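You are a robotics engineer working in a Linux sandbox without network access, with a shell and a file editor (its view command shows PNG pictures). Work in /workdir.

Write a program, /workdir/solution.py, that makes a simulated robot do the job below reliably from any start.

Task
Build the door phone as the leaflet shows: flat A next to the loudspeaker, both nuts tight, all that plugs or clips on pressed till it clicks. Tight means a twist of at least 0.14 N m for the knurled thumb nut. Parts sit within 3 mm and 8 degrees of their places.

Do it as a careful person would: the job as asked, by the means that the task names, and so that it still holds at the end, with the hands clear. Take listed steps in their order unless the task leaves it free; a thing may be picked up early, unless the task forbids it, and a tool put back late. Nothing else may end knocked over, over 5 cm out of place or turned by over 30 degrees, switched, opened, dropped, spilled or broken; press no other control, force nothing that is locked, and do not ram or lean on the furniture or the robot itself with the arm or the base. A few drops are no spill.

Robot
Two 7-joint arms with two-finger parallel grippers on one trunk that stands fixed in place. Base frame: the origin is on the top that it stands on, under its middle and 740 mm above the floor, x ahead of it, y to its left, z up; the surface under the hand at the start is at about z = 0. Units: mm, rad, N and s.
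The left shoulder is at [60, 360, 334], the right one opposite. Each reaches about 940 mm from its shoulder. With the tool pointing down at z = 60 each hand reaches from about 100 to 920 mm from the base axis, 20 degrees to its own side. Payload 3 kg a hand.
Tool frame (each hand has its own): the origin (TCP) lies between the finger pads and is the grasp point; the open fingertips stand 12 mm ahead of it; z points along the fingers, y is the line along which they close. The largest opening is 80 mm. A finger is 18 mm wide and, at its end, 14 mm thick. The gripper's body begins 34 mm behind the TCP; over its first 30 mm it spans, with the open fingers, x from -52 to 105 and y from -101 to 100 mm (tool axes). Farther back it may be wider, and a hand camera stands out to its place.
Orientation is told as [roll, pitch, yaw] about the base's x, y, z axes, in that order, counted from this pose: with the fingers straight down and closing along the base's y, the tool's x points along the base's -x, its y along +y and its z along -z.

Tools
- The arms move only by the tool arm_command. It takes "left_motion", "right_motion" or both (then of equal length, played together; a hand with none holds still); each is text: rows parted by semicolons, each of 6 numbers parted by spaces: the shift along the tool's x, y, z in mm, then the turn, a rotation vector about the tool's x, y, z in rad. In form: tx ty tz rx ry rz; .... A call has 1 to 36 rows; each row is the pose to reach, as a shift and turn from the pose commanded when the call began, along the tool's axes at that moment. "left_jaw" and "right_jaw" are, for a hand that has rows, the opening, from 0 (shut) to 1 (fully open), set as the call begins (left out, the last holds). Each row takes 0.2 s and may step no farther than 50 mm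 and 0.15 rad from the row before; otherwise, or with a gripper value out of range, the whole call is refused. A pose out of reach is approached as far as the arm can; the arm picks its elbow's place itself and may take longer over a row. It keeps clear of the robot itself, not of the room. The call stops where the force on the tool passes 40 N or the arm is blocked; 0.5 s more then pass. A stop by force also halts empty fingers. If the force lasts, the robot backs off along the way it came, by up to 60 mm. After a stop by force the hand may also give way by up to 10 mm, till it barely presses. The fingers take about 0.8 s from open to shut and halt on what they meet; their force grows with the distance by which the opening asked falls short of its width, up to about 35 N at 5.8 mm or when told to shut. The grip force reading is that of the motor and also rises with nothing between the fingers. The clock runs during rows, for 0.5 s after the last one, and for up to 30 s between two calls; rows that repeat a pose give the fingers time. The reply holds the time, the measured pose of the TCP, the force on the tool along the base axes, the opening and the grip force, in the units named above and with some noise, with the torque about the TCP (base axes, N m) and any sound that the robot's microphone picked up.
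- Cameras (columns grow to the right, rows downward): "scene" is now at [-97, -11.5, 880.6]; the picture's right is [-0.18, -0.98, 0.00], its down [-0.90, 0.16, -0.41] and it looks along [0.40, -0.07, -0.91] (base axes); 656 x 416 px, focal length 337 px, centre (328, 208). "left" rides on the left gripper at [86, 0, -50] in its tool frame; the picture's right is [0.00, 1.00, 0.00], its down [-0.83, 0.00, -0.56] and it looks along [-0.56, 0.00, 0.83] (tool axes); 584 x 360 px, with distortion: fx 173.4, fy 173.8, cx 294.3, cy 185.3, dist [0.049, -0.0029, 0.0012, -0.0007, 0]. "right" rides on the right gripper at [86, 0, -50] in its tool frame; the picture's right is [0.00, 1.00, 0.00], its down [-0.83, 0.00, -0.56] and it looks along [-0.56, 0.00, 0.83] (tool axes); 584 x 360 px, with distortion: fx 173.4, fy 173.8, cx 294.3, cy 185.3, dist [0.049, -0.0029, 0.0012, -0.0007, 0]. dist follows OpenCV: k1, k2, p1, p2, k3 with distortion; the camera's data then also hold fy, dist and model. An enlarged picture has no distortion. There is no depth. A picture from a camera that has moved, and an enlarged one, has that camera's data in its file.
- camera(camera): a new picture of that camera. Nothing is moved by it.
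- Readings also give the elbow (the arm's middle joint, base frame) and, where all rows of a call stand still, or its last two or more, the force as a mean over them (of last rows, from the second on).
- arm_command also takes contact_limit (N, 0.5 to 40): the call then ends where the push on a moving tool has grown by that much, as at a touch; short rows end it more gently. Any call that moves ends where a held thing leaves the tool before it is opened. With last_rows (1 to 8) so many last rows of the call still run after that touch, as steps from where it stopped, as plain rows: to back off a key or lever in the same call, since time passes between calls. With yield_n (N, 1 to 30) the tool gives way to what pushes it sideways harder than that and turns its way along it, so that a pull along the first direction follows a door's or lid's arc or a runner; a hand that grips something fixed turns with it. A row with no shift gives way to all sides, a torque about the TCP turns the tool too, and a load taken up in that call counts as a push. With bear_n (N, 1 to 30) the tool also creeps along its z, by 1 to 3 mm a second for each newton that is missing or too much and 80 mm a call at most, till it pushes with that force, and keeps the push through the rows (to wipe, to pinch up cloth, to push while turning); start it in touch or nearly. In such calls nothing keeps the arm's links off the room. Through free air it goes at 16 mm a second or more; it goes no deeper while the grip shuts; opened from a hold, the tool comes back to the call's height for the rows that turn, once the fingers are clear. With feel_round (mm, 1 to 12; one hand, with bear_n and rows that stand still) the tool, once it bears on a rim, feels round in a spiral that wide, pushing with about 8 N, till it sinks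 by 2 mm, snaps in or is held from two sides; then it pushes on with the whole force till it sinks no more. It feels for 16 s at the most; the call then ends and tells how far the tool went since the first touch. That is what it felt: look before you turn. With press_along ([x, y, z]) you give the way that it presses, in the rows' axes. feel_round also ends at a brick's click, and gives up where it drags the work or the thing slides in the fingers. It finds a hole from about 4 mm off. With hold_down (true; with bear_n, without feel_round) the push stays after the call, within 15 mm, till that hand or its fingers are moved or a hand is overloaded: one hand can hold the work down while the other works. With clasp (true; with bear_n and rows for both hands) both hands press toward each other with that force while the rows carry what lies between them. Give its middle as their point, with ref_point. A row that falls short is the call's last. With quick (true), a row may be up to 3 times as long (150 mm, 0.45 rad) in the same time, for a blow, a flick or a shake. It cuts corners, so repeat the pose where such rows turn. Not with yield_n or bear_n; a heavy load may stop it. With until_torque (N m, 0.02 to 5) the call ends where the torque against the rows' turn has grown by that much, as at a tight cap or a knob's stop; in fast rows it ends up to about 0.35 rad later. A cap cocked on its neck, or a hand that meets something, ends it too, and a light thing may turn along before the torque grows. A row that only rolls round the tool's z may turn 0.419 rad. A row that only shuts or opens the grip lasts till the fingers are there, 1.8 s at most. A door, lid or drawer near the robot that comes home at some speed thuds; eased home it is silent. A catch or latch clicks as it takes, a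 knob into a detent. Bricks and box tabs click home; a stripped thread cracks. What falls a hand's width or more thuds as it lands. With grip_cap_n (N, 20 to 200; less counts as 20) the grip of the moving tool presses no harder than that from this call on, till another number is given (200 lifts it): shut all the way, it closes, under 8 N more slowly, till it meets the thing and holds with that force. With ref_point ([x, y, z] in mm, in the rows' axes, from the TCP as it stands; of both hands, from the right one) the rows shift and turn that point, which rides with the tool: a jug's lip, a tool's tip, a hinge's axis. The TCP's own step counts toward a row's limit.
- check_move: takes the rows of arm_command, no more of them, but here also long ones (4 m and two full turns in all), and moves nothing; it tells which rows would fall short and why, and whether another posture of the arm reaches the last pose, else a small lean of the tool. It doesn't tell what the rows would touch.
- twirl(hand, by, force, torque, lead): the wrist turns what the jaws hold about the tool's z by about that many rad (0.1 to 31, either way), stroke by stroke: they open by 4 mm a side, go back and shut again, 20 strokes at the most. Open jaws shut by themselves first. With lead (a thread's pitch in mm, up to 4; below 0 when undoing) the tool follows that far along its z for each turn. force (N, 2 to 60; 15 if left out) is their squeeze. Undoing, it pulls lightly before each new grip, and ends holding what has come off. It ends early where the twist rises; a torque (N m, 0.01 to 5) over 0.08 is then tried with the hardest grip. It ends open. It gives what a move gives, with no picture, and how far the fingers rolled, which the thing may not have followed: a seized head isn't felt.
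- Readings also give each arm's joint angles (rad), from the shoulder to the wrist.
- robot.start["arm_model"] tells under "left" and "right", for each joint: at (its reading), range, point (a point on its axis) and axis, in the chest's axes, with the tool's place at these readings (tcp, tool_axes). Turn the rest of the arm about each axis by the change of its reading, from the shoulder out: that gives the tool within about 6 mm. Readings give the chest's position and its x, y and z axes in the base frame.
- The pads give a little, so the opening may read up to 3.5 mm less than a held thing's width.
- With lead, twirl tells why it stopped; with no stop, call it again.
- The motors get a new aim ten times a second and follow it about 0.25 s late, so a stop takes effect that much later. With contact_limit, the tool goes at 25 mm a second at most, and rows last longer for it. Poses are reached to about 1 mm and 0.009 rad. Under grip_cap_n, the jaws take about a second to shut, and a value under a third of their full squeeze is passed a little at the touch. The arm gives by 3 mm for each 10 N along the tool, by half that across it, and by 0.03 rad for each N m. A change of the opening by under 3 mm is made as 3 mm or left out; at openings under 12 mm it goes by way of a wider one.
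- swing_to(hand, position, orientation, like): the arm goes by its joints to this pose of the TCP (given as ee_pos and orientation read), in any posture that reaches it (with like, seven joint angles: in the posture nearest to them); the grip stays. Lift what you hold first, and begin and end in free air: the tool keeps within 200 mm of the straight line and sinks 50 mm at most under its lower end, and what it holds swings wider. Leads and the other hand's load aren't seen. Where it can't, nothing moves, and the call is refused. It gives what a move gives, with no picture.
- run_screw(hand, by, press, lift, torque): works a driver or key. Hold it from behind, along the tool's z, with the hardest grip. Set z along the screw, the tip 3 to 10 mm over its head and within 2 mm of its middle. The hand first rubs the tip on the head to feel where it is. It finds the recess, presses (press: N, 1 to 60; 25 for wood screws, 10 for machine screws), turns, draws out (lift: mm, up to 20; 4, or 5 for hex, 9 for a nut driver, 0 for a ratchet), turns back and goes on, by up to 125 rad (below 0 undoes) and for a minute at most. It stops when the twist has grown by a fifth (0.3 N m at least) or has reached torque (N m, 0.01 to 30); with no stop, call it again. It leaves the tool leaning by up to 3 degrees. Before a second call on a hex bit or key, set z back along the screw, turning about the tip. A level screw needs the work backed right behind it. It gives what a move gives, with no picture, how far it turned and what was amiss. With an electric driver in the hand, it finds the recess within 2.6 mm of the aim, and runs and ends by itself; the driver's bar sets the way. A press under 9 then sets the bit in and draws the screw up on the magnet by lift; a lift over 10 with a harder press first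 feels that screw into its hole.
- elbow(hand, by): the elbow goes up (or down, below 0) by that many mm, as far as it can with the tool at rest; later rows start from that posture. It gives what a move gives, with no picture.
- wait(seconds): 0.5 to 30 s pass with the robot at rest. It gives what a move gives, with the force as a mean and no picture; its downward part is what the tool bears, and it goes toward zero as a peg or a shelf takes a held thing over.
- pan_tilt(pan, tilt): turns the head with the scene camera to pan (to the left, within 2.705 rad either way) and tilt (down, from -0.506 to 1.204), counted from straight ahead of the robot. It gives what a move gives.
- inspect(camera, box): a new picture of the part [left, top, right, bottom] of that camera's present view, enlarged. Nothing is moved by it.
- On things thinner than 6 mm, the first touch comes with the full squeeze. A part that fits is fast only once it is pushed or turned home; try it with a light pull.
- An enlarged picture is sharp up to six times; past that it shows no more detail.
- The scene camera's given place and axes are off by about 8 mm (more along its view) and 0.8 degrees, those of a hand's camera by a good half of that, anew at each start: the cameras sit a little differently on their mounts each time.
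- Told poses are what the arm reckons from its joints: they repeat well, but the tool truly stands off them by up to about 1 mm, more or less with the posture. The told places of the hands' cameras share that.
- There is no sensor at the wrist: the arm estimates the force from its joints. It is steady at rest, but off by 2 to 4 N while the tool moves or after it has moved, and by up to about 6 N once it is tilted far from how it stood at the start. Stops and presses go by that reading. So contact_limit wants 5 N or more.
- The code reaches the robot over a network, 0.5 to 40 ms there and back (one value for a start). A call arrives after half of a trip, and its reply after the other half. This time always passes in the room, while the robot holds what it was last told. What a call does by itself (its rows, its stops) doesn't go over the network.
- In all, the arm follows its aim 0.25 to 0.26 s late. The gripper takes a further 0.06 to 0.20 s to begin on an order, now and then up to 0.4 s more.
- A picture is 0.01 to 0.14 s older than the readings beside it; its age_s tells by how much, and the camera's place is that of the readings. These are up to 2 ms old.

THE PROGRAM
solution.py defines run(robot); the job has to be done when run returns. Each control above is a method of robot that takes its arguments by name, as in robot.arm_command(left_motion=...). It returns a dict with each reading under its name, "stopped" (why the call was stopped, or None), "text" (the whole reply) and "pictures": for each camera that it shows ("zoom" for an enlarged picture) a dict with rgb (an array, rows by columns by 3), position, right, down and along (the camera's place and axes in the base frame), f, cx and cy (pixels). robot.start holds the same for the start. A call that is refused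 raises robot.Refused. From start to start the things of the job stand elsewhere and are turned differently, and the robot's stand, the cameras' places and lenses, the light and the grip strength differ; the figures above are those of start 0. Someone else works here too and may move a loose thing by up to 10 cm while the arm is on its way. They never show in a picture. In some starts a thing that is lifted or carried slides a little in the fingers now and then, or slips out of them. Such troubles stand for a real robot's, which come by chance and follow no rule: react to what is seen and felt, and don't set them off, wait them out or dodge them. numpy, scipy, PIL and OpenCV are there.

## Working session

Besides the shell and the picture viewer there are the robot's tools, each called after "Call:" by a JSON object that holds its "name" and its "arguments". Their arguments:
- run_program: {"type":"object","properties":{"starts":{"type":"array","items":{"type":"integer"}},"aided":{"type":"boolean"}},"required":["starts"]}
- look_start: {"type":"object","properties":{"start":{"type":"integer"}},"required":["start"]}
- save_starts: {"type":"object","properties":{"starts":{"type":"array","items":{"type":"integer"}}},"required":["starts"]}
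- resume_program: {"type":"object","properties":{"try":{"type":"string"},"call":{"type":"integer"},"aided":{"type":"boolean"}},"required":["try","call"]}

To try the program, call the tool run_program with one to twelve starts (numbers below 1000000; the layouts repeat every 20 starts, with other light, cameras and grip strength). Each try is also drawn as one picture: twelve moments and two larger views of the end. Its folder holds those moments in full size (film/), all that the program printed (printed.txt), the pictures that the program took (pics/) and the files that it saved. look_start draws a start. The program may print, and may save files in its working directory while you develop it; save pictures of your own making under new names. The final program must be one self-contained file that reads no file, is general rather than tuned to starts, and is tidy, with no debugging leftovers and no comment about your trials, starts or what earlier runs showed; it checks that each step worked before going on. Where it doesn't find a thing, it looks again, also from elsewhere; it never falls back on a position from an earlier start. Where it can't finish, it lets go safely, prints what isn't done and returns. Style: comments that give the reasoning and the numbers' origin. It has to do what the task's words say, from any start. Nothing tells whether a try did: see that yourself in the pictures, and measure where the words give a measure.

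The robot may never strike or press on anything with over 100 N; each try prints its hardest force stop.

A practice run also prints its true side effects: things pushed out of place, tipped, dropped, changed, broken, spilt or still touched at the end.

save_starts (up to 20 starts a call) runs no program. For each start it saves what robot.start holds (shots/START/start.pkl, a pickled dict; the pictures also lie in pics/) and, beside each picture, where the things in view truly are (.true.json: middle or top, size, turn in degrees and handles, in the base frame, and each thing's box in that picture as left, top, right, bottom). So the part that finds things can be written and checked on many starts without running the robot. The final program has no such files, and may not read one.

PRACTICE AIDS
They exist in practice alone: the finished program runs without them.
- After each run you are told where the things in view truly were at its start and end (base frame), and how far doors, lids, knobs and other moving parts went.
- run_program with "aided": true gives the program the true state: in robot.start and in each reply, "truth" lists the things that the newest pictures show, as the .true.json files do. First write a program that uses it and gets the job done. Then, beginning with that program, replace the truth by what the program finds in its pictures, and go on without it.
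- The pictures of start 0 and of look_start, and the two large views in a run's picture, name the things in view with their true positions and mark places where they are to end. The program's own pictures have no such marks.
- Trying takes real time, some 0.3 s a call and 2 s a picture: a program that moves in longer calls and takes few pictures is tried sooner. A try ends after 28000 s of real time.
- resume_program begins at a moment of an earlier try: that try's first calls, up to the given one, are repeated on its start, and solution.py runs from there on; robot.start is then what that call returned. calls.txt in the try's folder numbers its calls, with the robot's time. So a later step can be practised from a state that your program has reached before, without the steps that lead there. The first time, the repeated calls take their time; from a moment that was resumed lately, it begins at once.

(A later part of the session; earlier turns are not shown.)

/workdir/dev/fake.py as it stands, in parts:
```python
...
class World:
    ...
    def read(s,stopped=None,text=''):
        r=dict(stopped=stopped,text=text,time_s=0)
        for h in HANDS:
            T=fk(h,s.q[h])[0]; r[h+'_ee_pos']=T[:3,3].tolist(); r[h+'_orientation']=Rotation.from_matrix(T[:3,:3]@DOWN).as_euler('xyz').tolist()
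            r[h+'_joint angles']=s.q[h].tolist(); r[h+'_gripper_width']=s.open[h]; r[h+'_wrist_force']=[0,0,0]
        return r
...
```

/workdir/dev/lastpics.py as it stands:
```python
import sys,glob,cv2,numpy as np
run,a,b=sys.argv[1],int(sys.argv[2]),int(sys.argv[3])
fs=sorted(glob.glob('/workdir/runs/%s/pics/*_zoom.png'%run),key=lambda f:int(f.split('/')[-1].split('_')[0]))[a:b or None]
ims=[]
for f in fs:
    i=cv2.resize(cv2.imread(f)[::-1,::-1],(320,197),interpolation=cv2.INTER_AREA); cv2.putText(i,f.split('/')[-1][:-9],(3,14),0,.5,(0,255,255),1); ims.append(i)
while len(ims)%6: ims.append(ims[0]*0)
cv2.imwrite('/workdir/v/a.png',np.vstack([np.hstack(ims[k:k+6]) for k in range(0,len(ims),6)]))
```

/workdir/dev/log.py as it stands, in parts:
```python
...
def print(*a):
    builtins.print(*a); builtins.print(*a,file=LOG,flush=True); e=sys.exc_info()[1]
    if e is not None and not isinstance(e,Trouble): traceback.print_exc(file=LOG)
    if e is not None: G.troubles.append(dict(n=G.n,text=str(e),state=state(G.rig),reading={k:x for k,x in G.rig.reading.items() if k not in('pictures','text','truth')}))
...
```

View /workdir/v/a.png

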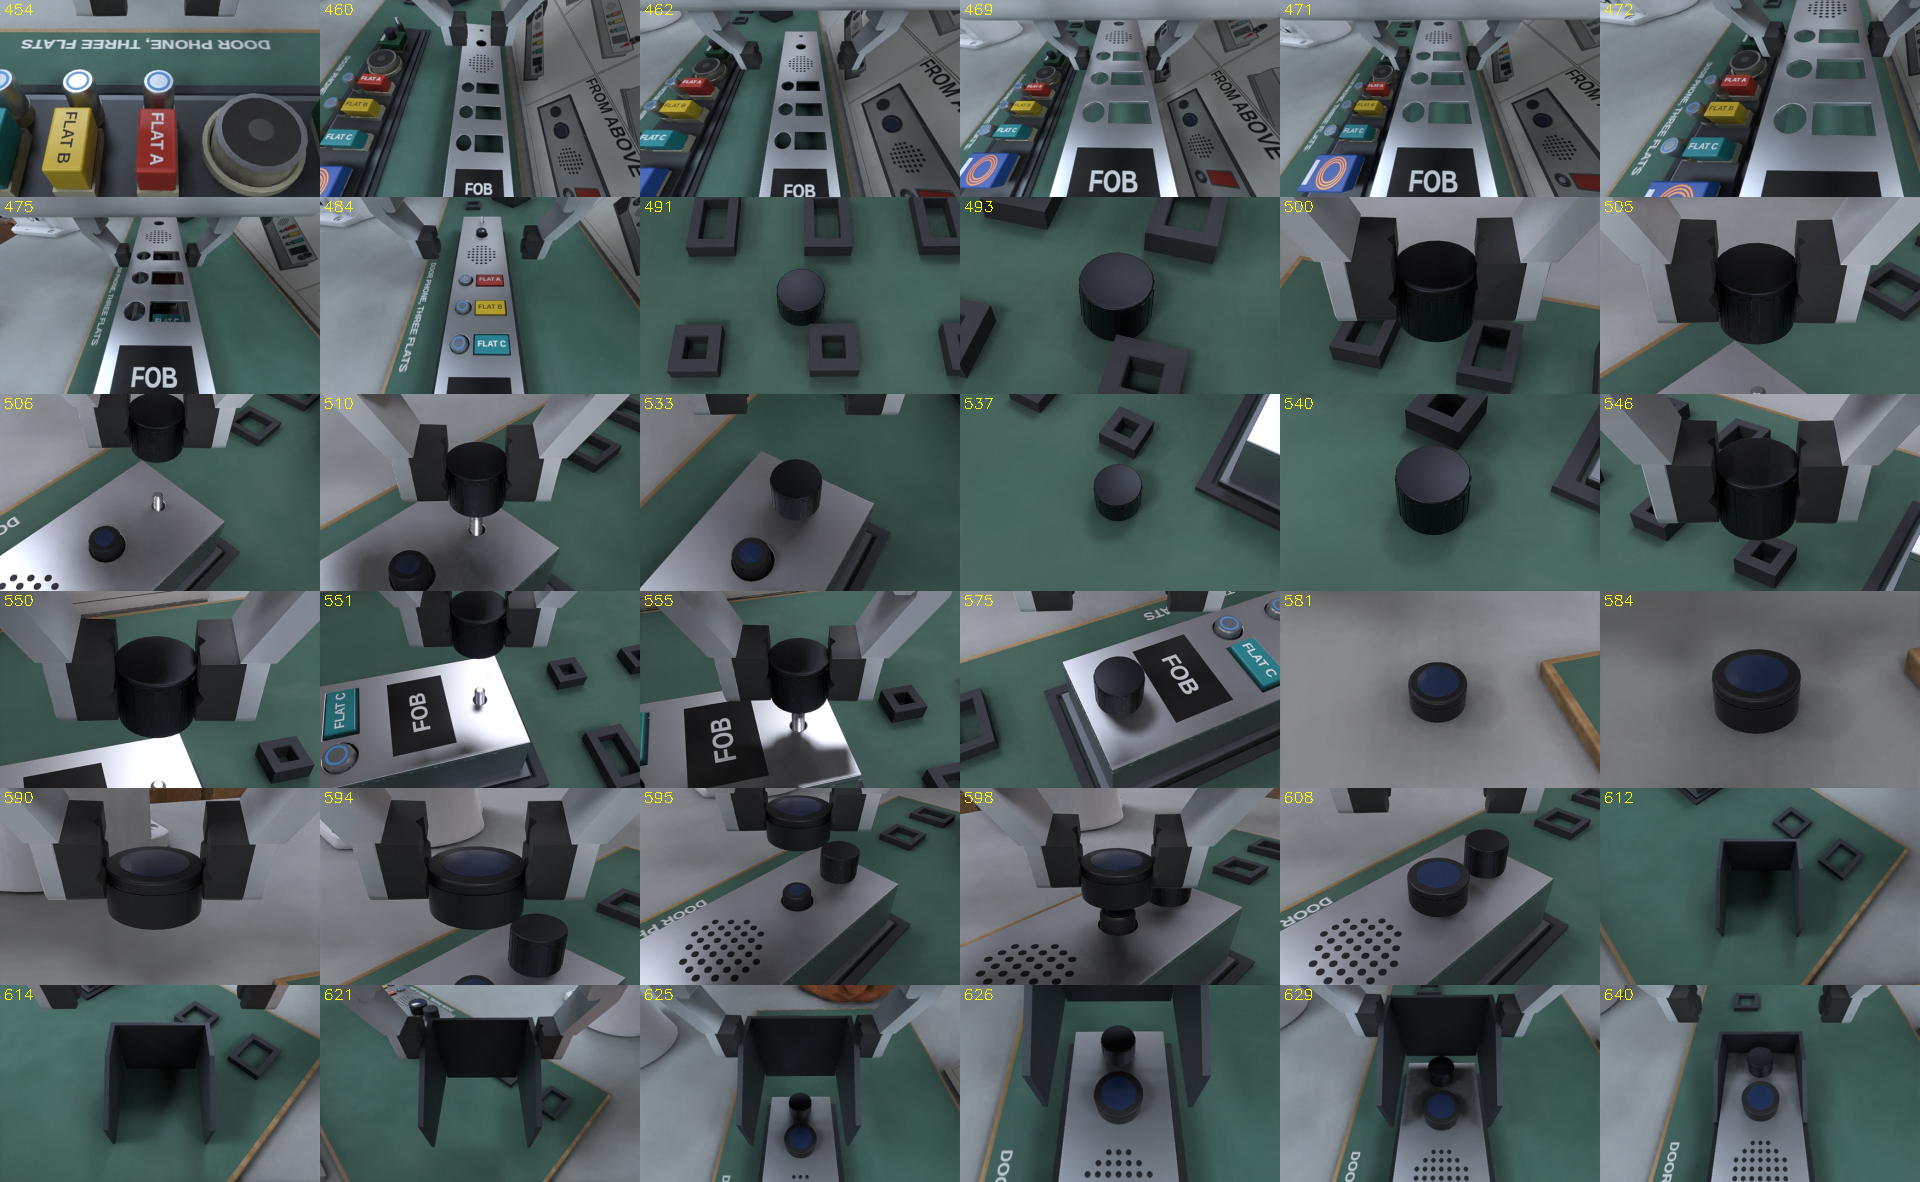

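Call:
{"name": "run_program", "arguments": {"starts": [153,154,155,156,157,158,159]}}

```text
start 153: the program ran to its end; ended at 1164 s after 624 calls; force stops 0; side effects: none; picture: runs/052_start153/film.png
truly, at the start (base frame, mm): round loudspeaker middle [281.0, 231.0, 17.0], turned -95.0 degrees; red name plate middle [293.0, -355.0, 7.0], turned 10.0 degrees; yellow name plate middle [319.0, -194.0, 22.0], turned -47.0 degrees; teal name plate middle [440.0, -152.0, 22.0], turned -159.0 degrees; door phone cover middle [420.0, 64.0, 24.0], turned -92.0 degrees; camera module middle [194.0, 256.0, 19.0], turned -143.0 degrees; fob reader middle [270.0, 345.0, 20.0], turned -90.0 degrees; steel bell push middle [399.0, -133.0, 15.0], turned 66.0 degrees; steel bell push middle [284.0, -298.0, 15.0], turned 103.0 degrees; steel bell push middle [351.0, -252.0, 16.0], turned 166.0 degrees; knurled thumb nut middle [357.0, -130.0, 17.0], turned -13.0 degrees; knurled thumb nut middle [386.0, -221.0, 17.0], turned -168.0 degrees; lens bezel middle [360.0, -385.0, 6.0], turned -106.0 degrees; rain hood middle [357.0, 350.0, 35.0], turned 151.0 degrees; door phone leaflet middle [583.0, 30.0, 133.0], turned -90.0 degrees; green job board middle [340.0, 30.0, 9.0], turned -90.0 degrees
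truly, at the end (base frame, mm): red name plate middle [299.0, 39.0, 33.0], turned -90.0 degrees; yellow name plate middle [299.0, 8.0, 33.0], turned -90.0 degrees; teal name plate middle [299.0, -24.0, 33.0], turned -90.0 degrees; door phone cover middle [290.0, 32.0, 28.0], turned -90.0 degrees; steel bell push middle [274.0, -25.0, 33.0], turned -45.0 degrees; steel bell push middle [275.0, 39.0, 33.0], turned -15.0 degrees; steel bell push middle [275.0, 7.0, 33.0], turned -164.0 degrees; knurled thumb nut middle [290.0, -91.0, 50.0], turned 157.0 degrees; knurled thumb nut middle [290.0, 153.0, 50.0], turned 146.0 degrees; lens bezel middle [290.0, 122.0, 49.0], turned 134.0 degrees; rain hood middle [290.0, 140.0, 39.0], turned -90.0 degrees
The door phone is built.

start 154: the program ran to its end; ended at 1125 s after 603 calls; force stops 1, the hardest at 40 N; side effects: none; picture: runs/052_start154/film.png
truly, at the start (base frame, mm): round loudspeaker middle [320.0, 220.0, 17.0], turned -90.0 degrees; red name plate middle [375.0, -248.0, 22.0], turned -26.0 degrees; yellow name plate middle [289.0, -369.0, 13.0], turned 85.0 degrees; teal name plate middle [341.0, -148.0, 22.0], turned 12.0 degrees; door phone cover middle [475.0, 30.0, 24.0], turned -90.0 degrees; camera module middle [322.0, 377.0, 24.0], turned -148.0 degrees; fob reader middle [212.0, 227.0, 10.0], turned 77.0 degrees; steel bell push middle [401.0, -143.0, 16.0], turned -76.0 degrees; knurled thumb nut middle [461.0, -188.0, 17.0], turned 92.0 degrees; knurled thumb nut middle [435.0, -230.0, 17.0], turned -90.0 degrees; lens bezel middle [449.0, -373.0, 6.0], turned 151.0 degrees; rain hood middle [398.0, 264.0, 35.0], turned 119.0 degrees; door phone leaflet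 middle [637.0, 9.0, 133.0], turned -91.0 degrees; green job board middle [390.0, 30.0, 9.0], turned -90.0 degrees; door phone chassis middle [340.0, 30.0, 30.0], turned -90.0 degrees; invoice paper pack middle [610.0, -790.0, 32.0], turned 0.0 degrees
truly, at the end (base frame, mm): red name plate middle [348.0, 40.0, 33.0], turned -90.0 degrees; yellow name plate middle [348.0, 8.0, 33.0], turned -90.0 degrees; teal name plate middle [348.0, -24.0, 33.0], turned -90.0 degrees; door phone cover middle [340.0, 32.0, 28.0], turned -90.0 degrees; steel bell push middle [324.0, 7.0, 33.0], turned 125.0 degrees; steel bell push middle [324.0, -25.0, 33.0], turned -45.0 degrees; steel bell push middle [324.0, 39.0, 33.0], turned 45.0 degrees; knurled thumb nut middle [340.0, -91.0, 50.0], turned -133.0 degrees; knurled thumb nut middle [340.0, 153.0, 50.0], turned 151.0 degrees; lens bezel middle [340.0, 122.0, 49.0], turned -135.0 degrees; rain hood middle [340.0, 140.0, 39.0], turned -90.0 degrees
The door phone is built.

start 155: the program ran to its end; ended at 1263 s after 725 calls; force stops 0; side effects: none; picture: runs/052_start155/film.png
truly, at the start (base frame, mm): round loudspeaker middle [270.0, 220.0, 17.0], turned -90.0 degrees; red name plate middle [387.0, -358.0, 13.0], turned 78.0 degrees; yellow name plate middle [322.0, -325.0, 22.0], turned 132.0 degrees; teal name plate middle [255.0, -160.0, 23.0], turned -90.0 degrees; door phone cover middle [425.0, 30.0, 24.0], turned -90.0 degrees; camera module middle [184.0, 175.0, 15.0], turned 9.0 degrees; fob reader middle [299.0, 350.0, 19.0], turned -3.0 degrees; steel bell push middle [343.0, 73.0, 16.0], turned 2.0 degrees; steel bell push middle [309.0, -197.0, 16.0], turned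 60.0 degrees; steel bell push middle [278.0, -200.0, 15.0], turned 27.0 degrees; knurled thumb nut middle [356.0, -135.0, 17.0], turned 57.0 degrees; knurled thumb nut middle [377.0, -213.0, 17.0], turned -25.0 degrees; lens bezel middle [390.0, -318.0, 15.0], turned 37.0 degrees; rain hood middle [428.0, 313.0, 35.0], turned -6.0 degrees; door phone leaflet middle [586.0, 31.0, 133.0], turned -90.0 degrees; orange t-shirt middle [411.0, 519.0, 46.0], its own corners (two of the hem, then the upper outer ends) [[455.0, 618.0, 2.0], [435.0, 585.0, 1.0], [371.0, 615.0, 30.0], [386.0, 616.0, 4.0]], the middle of its top edge [389.0, 460.0, 78.0], 12% lying open
truly, at the end (base frame, mm): red name plate middle [299.0, 39.0, 33.0], turned -90.0 degrees; yellow name plate middle [300.0, 7.0, 33.0], turned -90.0 degrees; teal name plate middle [300.0, -25.0, 33.0], turned -90.0 degrees; door phone cover middle [290.0, 32.0, 28.0], turned -90.0 degrees; steel bell push middle [275.0, 7.0, 33.0], turned 150.0 degrees; steel bell push middle [275.0, -25.0, 33.0], turned -60.0 degrees; steel bell push middle [275.0, 39.0, 33.0], turned 165.0 degrees; knurled thumb nut middle [290.0, -91.0, 50.0], turned 143.0 degrees; knurled thumb nut middle [291.0, 153.0, 50.0], turned 64.0 degrees; lens bezel middle [291.0, 122.0, 49.0], turned 82.0 degrees; rain hood middle [291.0, 140.0, 39.0], turned -90.0 degrees
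camera module: the camera module isn't where it seemed to be
rain hood: the rain hood doesn't sit right
The door phone is built.

start 156: the program ran to its end; ended at 1277 s after 686 calls; force stops 0; side effects: none; picture: runs/052_start156/film.png
truly, at the start (base frame, mm): round loudspeaker middle [299.0, 61.0, 17.0], turned -171.0 degrees; red name plate middle [292.0, -364.0, 22.0], turned -92.0 degrees; yellow name plate middle [250.0, -498.0, 7.0], turned 31.0 degrees; teal name plate middle [408.0, -338.0, 22.0], turned -151.0 degrees; door phone cover middle [375.0, -120.0, 24.0], turned -90.0 degrees; camera module middle [159.0, -100.0, 24.0], turned -129.0 degrees; fob reader middle [255.0, 211.0, 19.0], turned -156.0 degrees; steel bell push middle [306.0, -292.0, 15.0], turned -168.0 degrees; steel bell push middle [257.0, -443.0, 15.0], turned -129.0 degrees; knurled thumb nut middle [335.0, -320.0, 17.0], turned -90.0 degrees; knurled thumb nut middle [335.0, -380.0, 17.0], turned -90.0 degrees; lens bezel middle [340.0, -515.0, 6.0], turned -138.0 degrees; rain hood middle [285.0, 136.0, 35.0], turned -94.0 degrees; door phone leaflet middle [533.0, -120.0, 133.0], turned -90.0 degrees; green job board middle [290.0, -120.0, 9.0], turned -90.0 degrees; door phone chassis middle [240.0, -120.0, 30.0], turned -90.0 degrees
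truly, at the end (base frame, mm): red name plate middle [249.0, -111.0, 33.0], turned -90.0 degrees; yellow name plate middle [249.0, -144.0, 33.0], turned -90.0 degrees; teal name plate middle [249.0, -176.0, 33.0], turned -90.0 degrees; door phone cover middle [240.0, -120.0, 28.0], turned -90.0 degrees; steel bell push middle [224.0, -111.0, 33.0], turned -135.0 degrees; steel bell push middle [224.0, -175.0, 33.0], turned -31.0 degrees; steel bell push middle [224.0, -143.0, 33.0], turned 15.0 degrees; knurled thumb nut middle [240.0, -241.0, 50.0], turned -173.0 degrees; knurled thumb nut middle [240.0, 3.0, 50.0], turned -5.0 degrees; lens bezel middle [240.0, -30.0, 49.0], turned -3.0 degrees; rain hood middle [240.0, -10.0, 39.0], turned -90.0 degrees
fob reader: the fob reader isn't where it seemed to be
fob reader: the fob reader isn't where it seemed to be
The door phone is built.

start 157: the program ran to its end; ended at 1151 s after 648 calls; force stops 0; side effects: none; picture: runs/052_start157/film.png
truly, at the start (base frame, mm): round loudspeaker middle [329.0, 285.0, 17.0], turned 100.0 degrees; red name plate middle [302.0, -255.0, 22.0], turned 58.0 degrees; yellow name plate middle [289.0, -189.0, 22.0], turned -40.0 degrees; teal name plate middle [372.0, -133.0, 22.0], turned 174.0 degrees; door phone cover middle [450.0, 80.0, 24.0], turned -91.0 degrees; camera module middle [221.0, 177.0, 15.0], turned -125.0 degrees; fob reader middle [238.0, 278.0, 13.0], turned -148.0 degrees; steel bell push middle [502.0, 4.0, 15.0], turned -122.0 degrees; steel bell push middle [366.0, -291.0, 6.0], turned -89.0 degrees; steel bell push middle [400.0, -193.0, 15.0], turned 141.0 degrees; knurled thumb nut middle [446.0, -109.0, 17.0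], turned -56.0 degrees; knurled thumb nut middle [435.0, -180.0, 17.0], turned -90.0 degrees; lens bezel middle [250.0, -342.0, 6.0], turned -11.0 degrees; rain hood middle [505.0, 353.0, 35.0], turned -78.0 degrees; door phone leaflet middle [633.0, 80.0, 133.0], turned -90.0 degrees; green job board middle [390.0, 80.0, 9.0], turned -90.0 degrees
truly, at the end (base frame, mm): red name plate middle [349.0, 89.0, 33.0], turned -90.0 degrees; yellow name plate middle [349.0, 57.0, 33.0], turned -90.0 degrees; teal name plate middle [349.0, 25.0, 33.0], turned -90.0 degrees; door phone cover middle [340.0, 81.0, 28.0], turned -90.0 degrees; steel bell push middle [324.0, 89.0, 33.0], turned -120.0 degrees; steel bell push middle [324.0, 25.0, 33.0], turned 30.0 degrees; steel bell push middle [324.0, 57.0, 33.0], turned -165.0 degrees; knurled thumb nut middle [340.0, -41.0, 50.0], turned 138.0 degrees; knurled thumb nut middle [340.0, 203.0, 50.0], turned -16.0 degrees; lens bezel middle [340.0, 171.0, 49.0], turned -86.0 degrees; rain hood middle [340.0, 190.0, 39.0], turned -90.0 degrees
loudspeaker: the loudspeaker isn't where it seemed to be
bell push: the other hand can't get at the bell push as it is held
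The door phone is built.

start 158: the program ran to its end; ended at 1171 s after 633 calls; force stops 0; side effects: none; picture: runs/052_start158/film.png
truly, at the start (base frame, mm): round loudspeaker middle [352.0, 231.0, 17.0], turned -171.0 degrees; red name plate middle [401.0, -247.0, 22.0], turned -15.0 degrees; yellow name plate middle [400.0, -377.0, 13.0], turned -2.0 degrees; teal name plate middle [401.0, -49.0, 22.0], turned -103.0 degrees; door phone cover middle [475.0, 30.0, 24.0], turned -90.0 degrees; camera module middle [360.0, 360.0, 24.0], turned 161.0 degrees; fob reader middle [246.0, 269.0, 15.0], turned 97.0 degrees; steel bell push middle [464.0, -140.0, 15.0], turned 163.0 degrees; steel bell push middle [367.0, -314.0, 15.0], turned -154.0 degrees; steel bell push middle [337.0, -364.0, 7.0], turned -30.0 degrees; knurled thumb nut middle [402.0, -146.0, 17.0], turned 157.0 degrees; knurled thumb nut middle [452.0, -221.0, 17.0], turned -1.0 degrees; lens bezel middle [440.0, -376.0, 6.0], turned -36.0 degrees; rain hood middle [436.0, 336.0, 35.0], turned 62.0 degrees; door phone leaflet middle [639.0, 44.0, 133.0], turned -90.0 degrees; green job board middle [390.0, 30.0, 9.0], turned -90.0 degrees
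truly, at the end (base frame, mm): red name plate middle [349.0, 39.0, 33.0], turned -90.0 degrees; yellow name plate middle [349.0, 7.0, 33.0], turned -90.0 degrees; teal name plate middle [349.0, -26.0, 33.0], turned -90.0 degrees; door phone cover middle [341.0, 31.0, 28.0], turned -90.0 degrees; steel bell push middle [325.0, -26.0, 33.0], turned 32.0 degrees; steel bell push middle [325.0, 38.0, 33.0], turned 15.0 degrees; steel bell push middle [325.0, 6.0, 33.0], turned -6.0 degrees; knurled thumb nut middle [340.0, -92.0, 50.0], turned -32.0 degrees; knurled thumb nut middle [341.0, 152.0, 50.0], turned -159.0 degrees; lens bezel middle [341.0, 121.0, 49.0], turned -94.0 degrees; rain hood middle [341.0, 139.0, 39.0], turned -90.0 degrees
thumb nut: the thumb nut didn't go in
lens bezel: the lens bezel slipped out of the fingers
The door phone is built.

start 159: the program ran to its end; ended at 1092 s after 611 calls; force stops 0; side effects: none; picture: runs/052_start159/film.png
truly, at the start (base frame, mm): round loudspeaker middle [320.0, 270.0, 17.0], turned -90.0 degrees; red name plate middle [276.0, -221.0, 22.0], turned 148.0 degrees; yellow name plate middle [397.0, -171.0, 22.0], turned -5.0 degrees; teal name plate middle [411.0, -86.0, 22.0], turned 163.0 degrees; door phone cover middle [475.0, 80.0, 24.0], turned -90.0 degrees; camera module middle [216.0, 113.0, 15.0], turned 178.0 degrees; fob reader middle [267.0, 274.0, 19.0], turned -22.0 degrees; knurled thumb nut middle [401.0, -30.0, 17.0], turned 121.0 degrees; lens bezel middle [400.0, -223.0, 15.0], turned -2.0 degrees; rain hood middle [390.0, 381.0, 35.0], turned 156.0 degrees; door phone leaflet middle [633.0, 80.0, 133.0], turned -90.0 degrees; green job board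 middle [390.0, 80.0, 9.0], turned -90.0 degrees; door phone chassis middle [340.0, 80.0, 30.0], turned -90.0 degrees; orange t-shirt middle [461.0, 569.0, 46.0], its own corners (two of the hem, then the upper outer ends) [[505.0, 668.0, 2.0], [485.0, 635.0, 1.0], [421.0, 665.0, 30.0], [436.0, 666.0, 4.0]], the middle of its top edge [439.0, 510.0, 78.0], 12% lying open
truly, at the end (base frame, mm): red name plate middle [349.0, 88.0, 33.0], turned -90.0 degrees; yellow name plate middle [348.0, 57.0, 33.0], turned -90.0 degrees; teal name plate middle [349.0, 24.0, 33.0], turned -90.0 degrees; door phone cover middle [340.0, 81.0, 28.0], turned -90.0 degrees; steel bell push middle [324.0, 89.0, 33.0], turned 16.0 degrees; steel bell push middle [324.0, 57.0, 33.0], turned -11.0 degrees; knurled thumb nut middle [339.0, -41.0, 50.0], turned -81.0 degrees; knurled thumb nut middle [340.0, 203.0, 50.0], turned -66.0 degrees; lens bezel middle [340.0, 171.0, 49.0], turned -32.0 degrees; rain hood middle [340.0, 190.0, 39.0], turned -90.0 degrees
bell push: the bell push slipped out of the fingers
The door phone is built.
```

```bash
cd /workdir; python3 dev/lastpics.py 052_start159 -42 -18; cp v/a.png v/b.png; python3 dev/lastpics.py 052_start155 -18 0; cp v/a.png v/c.png; python3 dev/lastpics.py 051_start150 -18 0; python3 -c "
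import cv2,numpy as np
cv2.imwrite('v/c.png',np.vstack([cv2.imread('v/c.png'),cv2.imread('v/a.png')]))"
```

```text
(no output)
```

View /workdir/v/b.png

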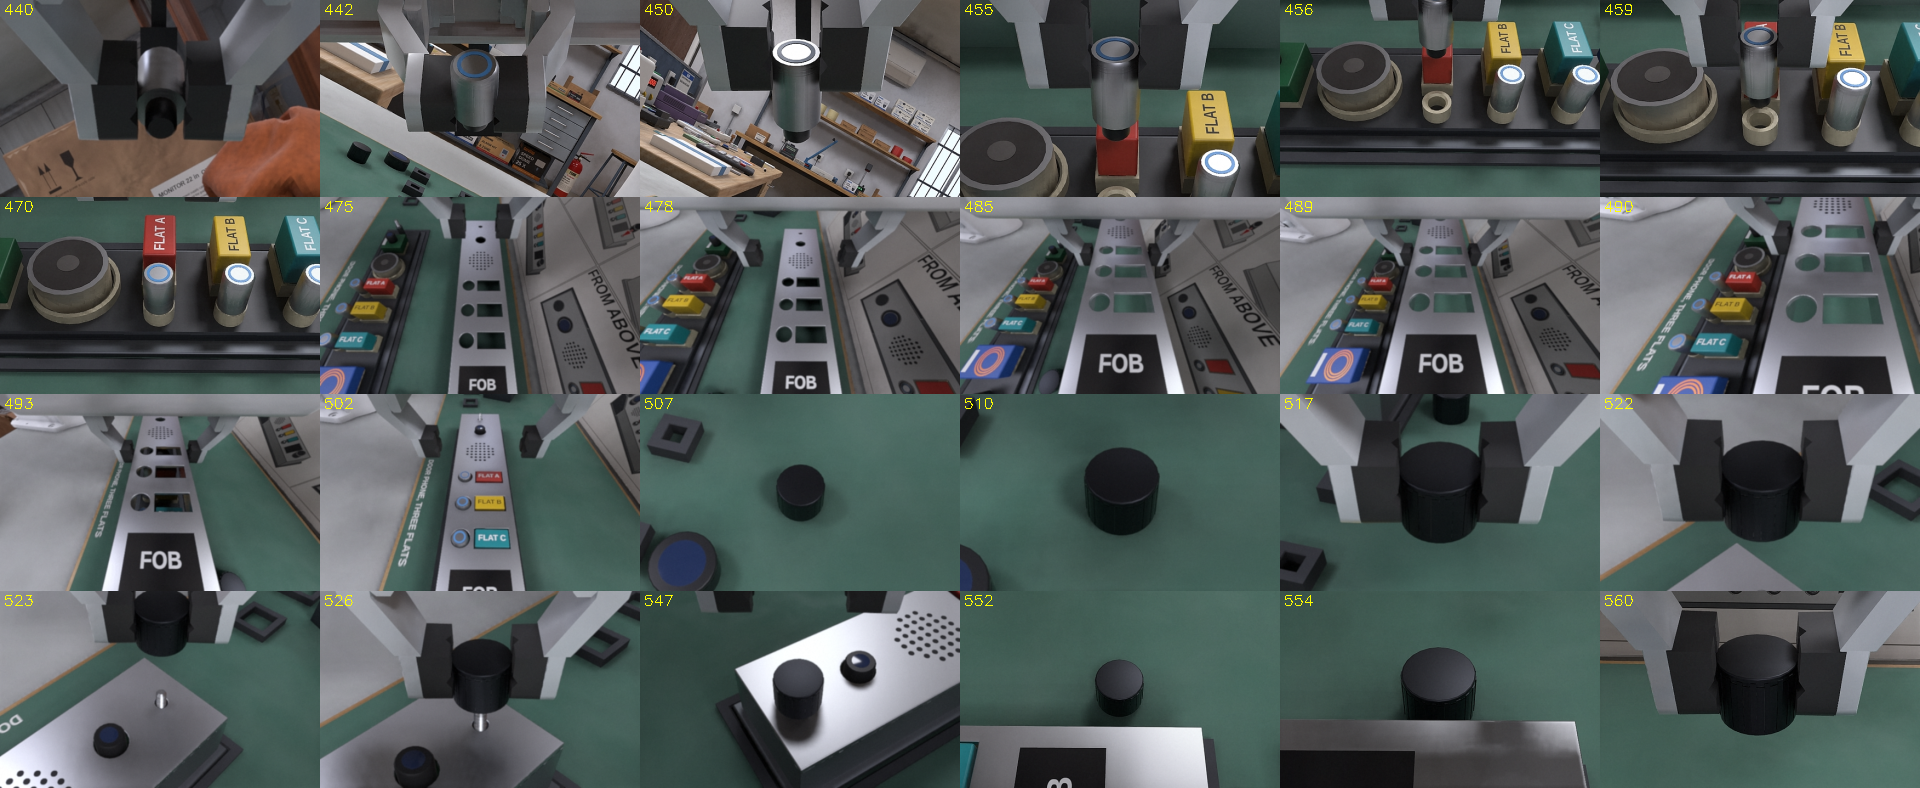

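View /workdir/v/c.png

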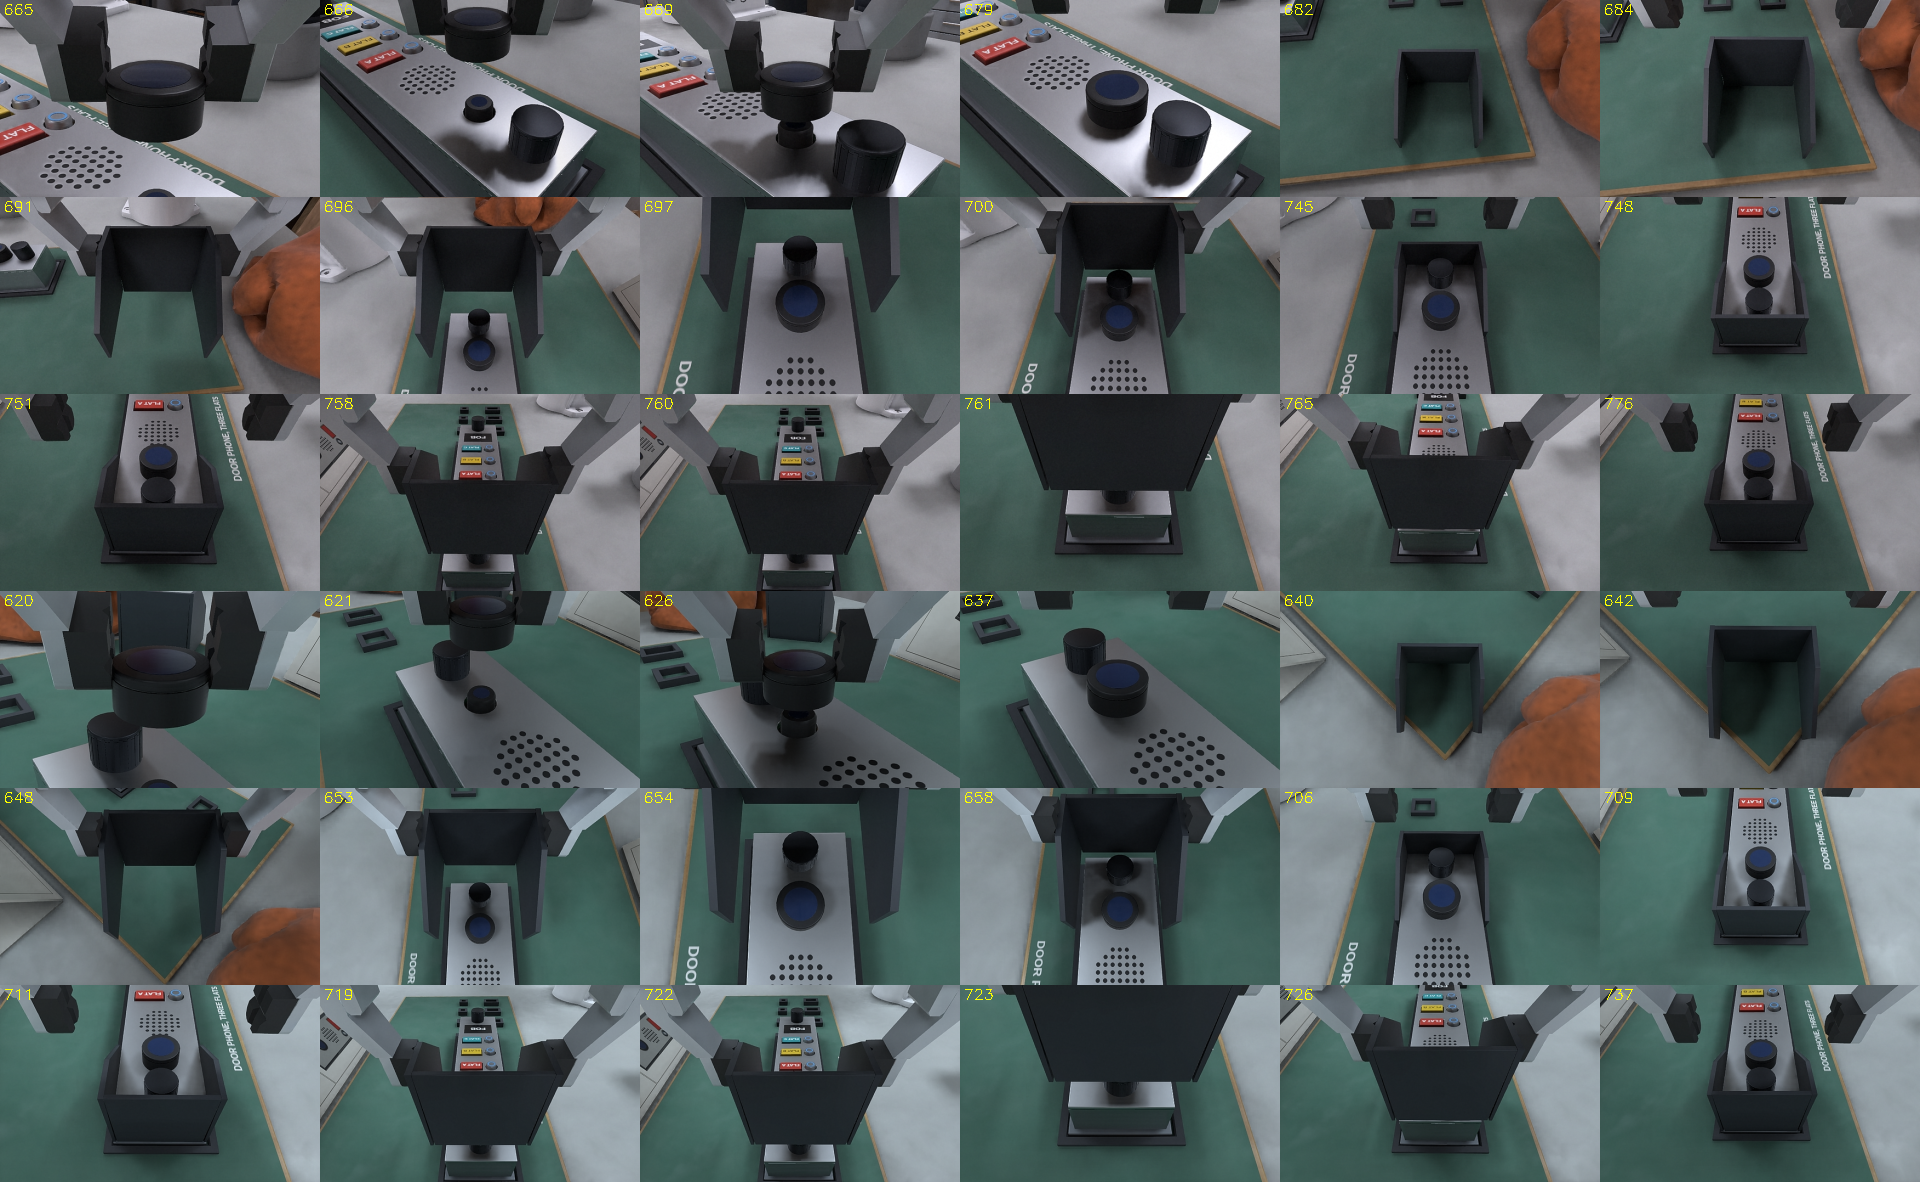

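```bash
cd /workdir && md5sum solution.py snaps/solution_final1.py && wc -l solution.py && python3 -c "import ast;ast.parse(open('solution.py').read());print('parses')" && grep -nE "open\(|pickle|imread|imwrite|np\.load|np\.save|truth" solution.py; ls
```

```text
617e21beda0f2796459a5461f7fcd3dd  solution.py
617e21beda0f2796459a5461f7fcd3dd  snaps/solution_final1.py
2933 solution.py
parses
dev
pics
runs
shots
snaps
solution.py
src
start0
v
```

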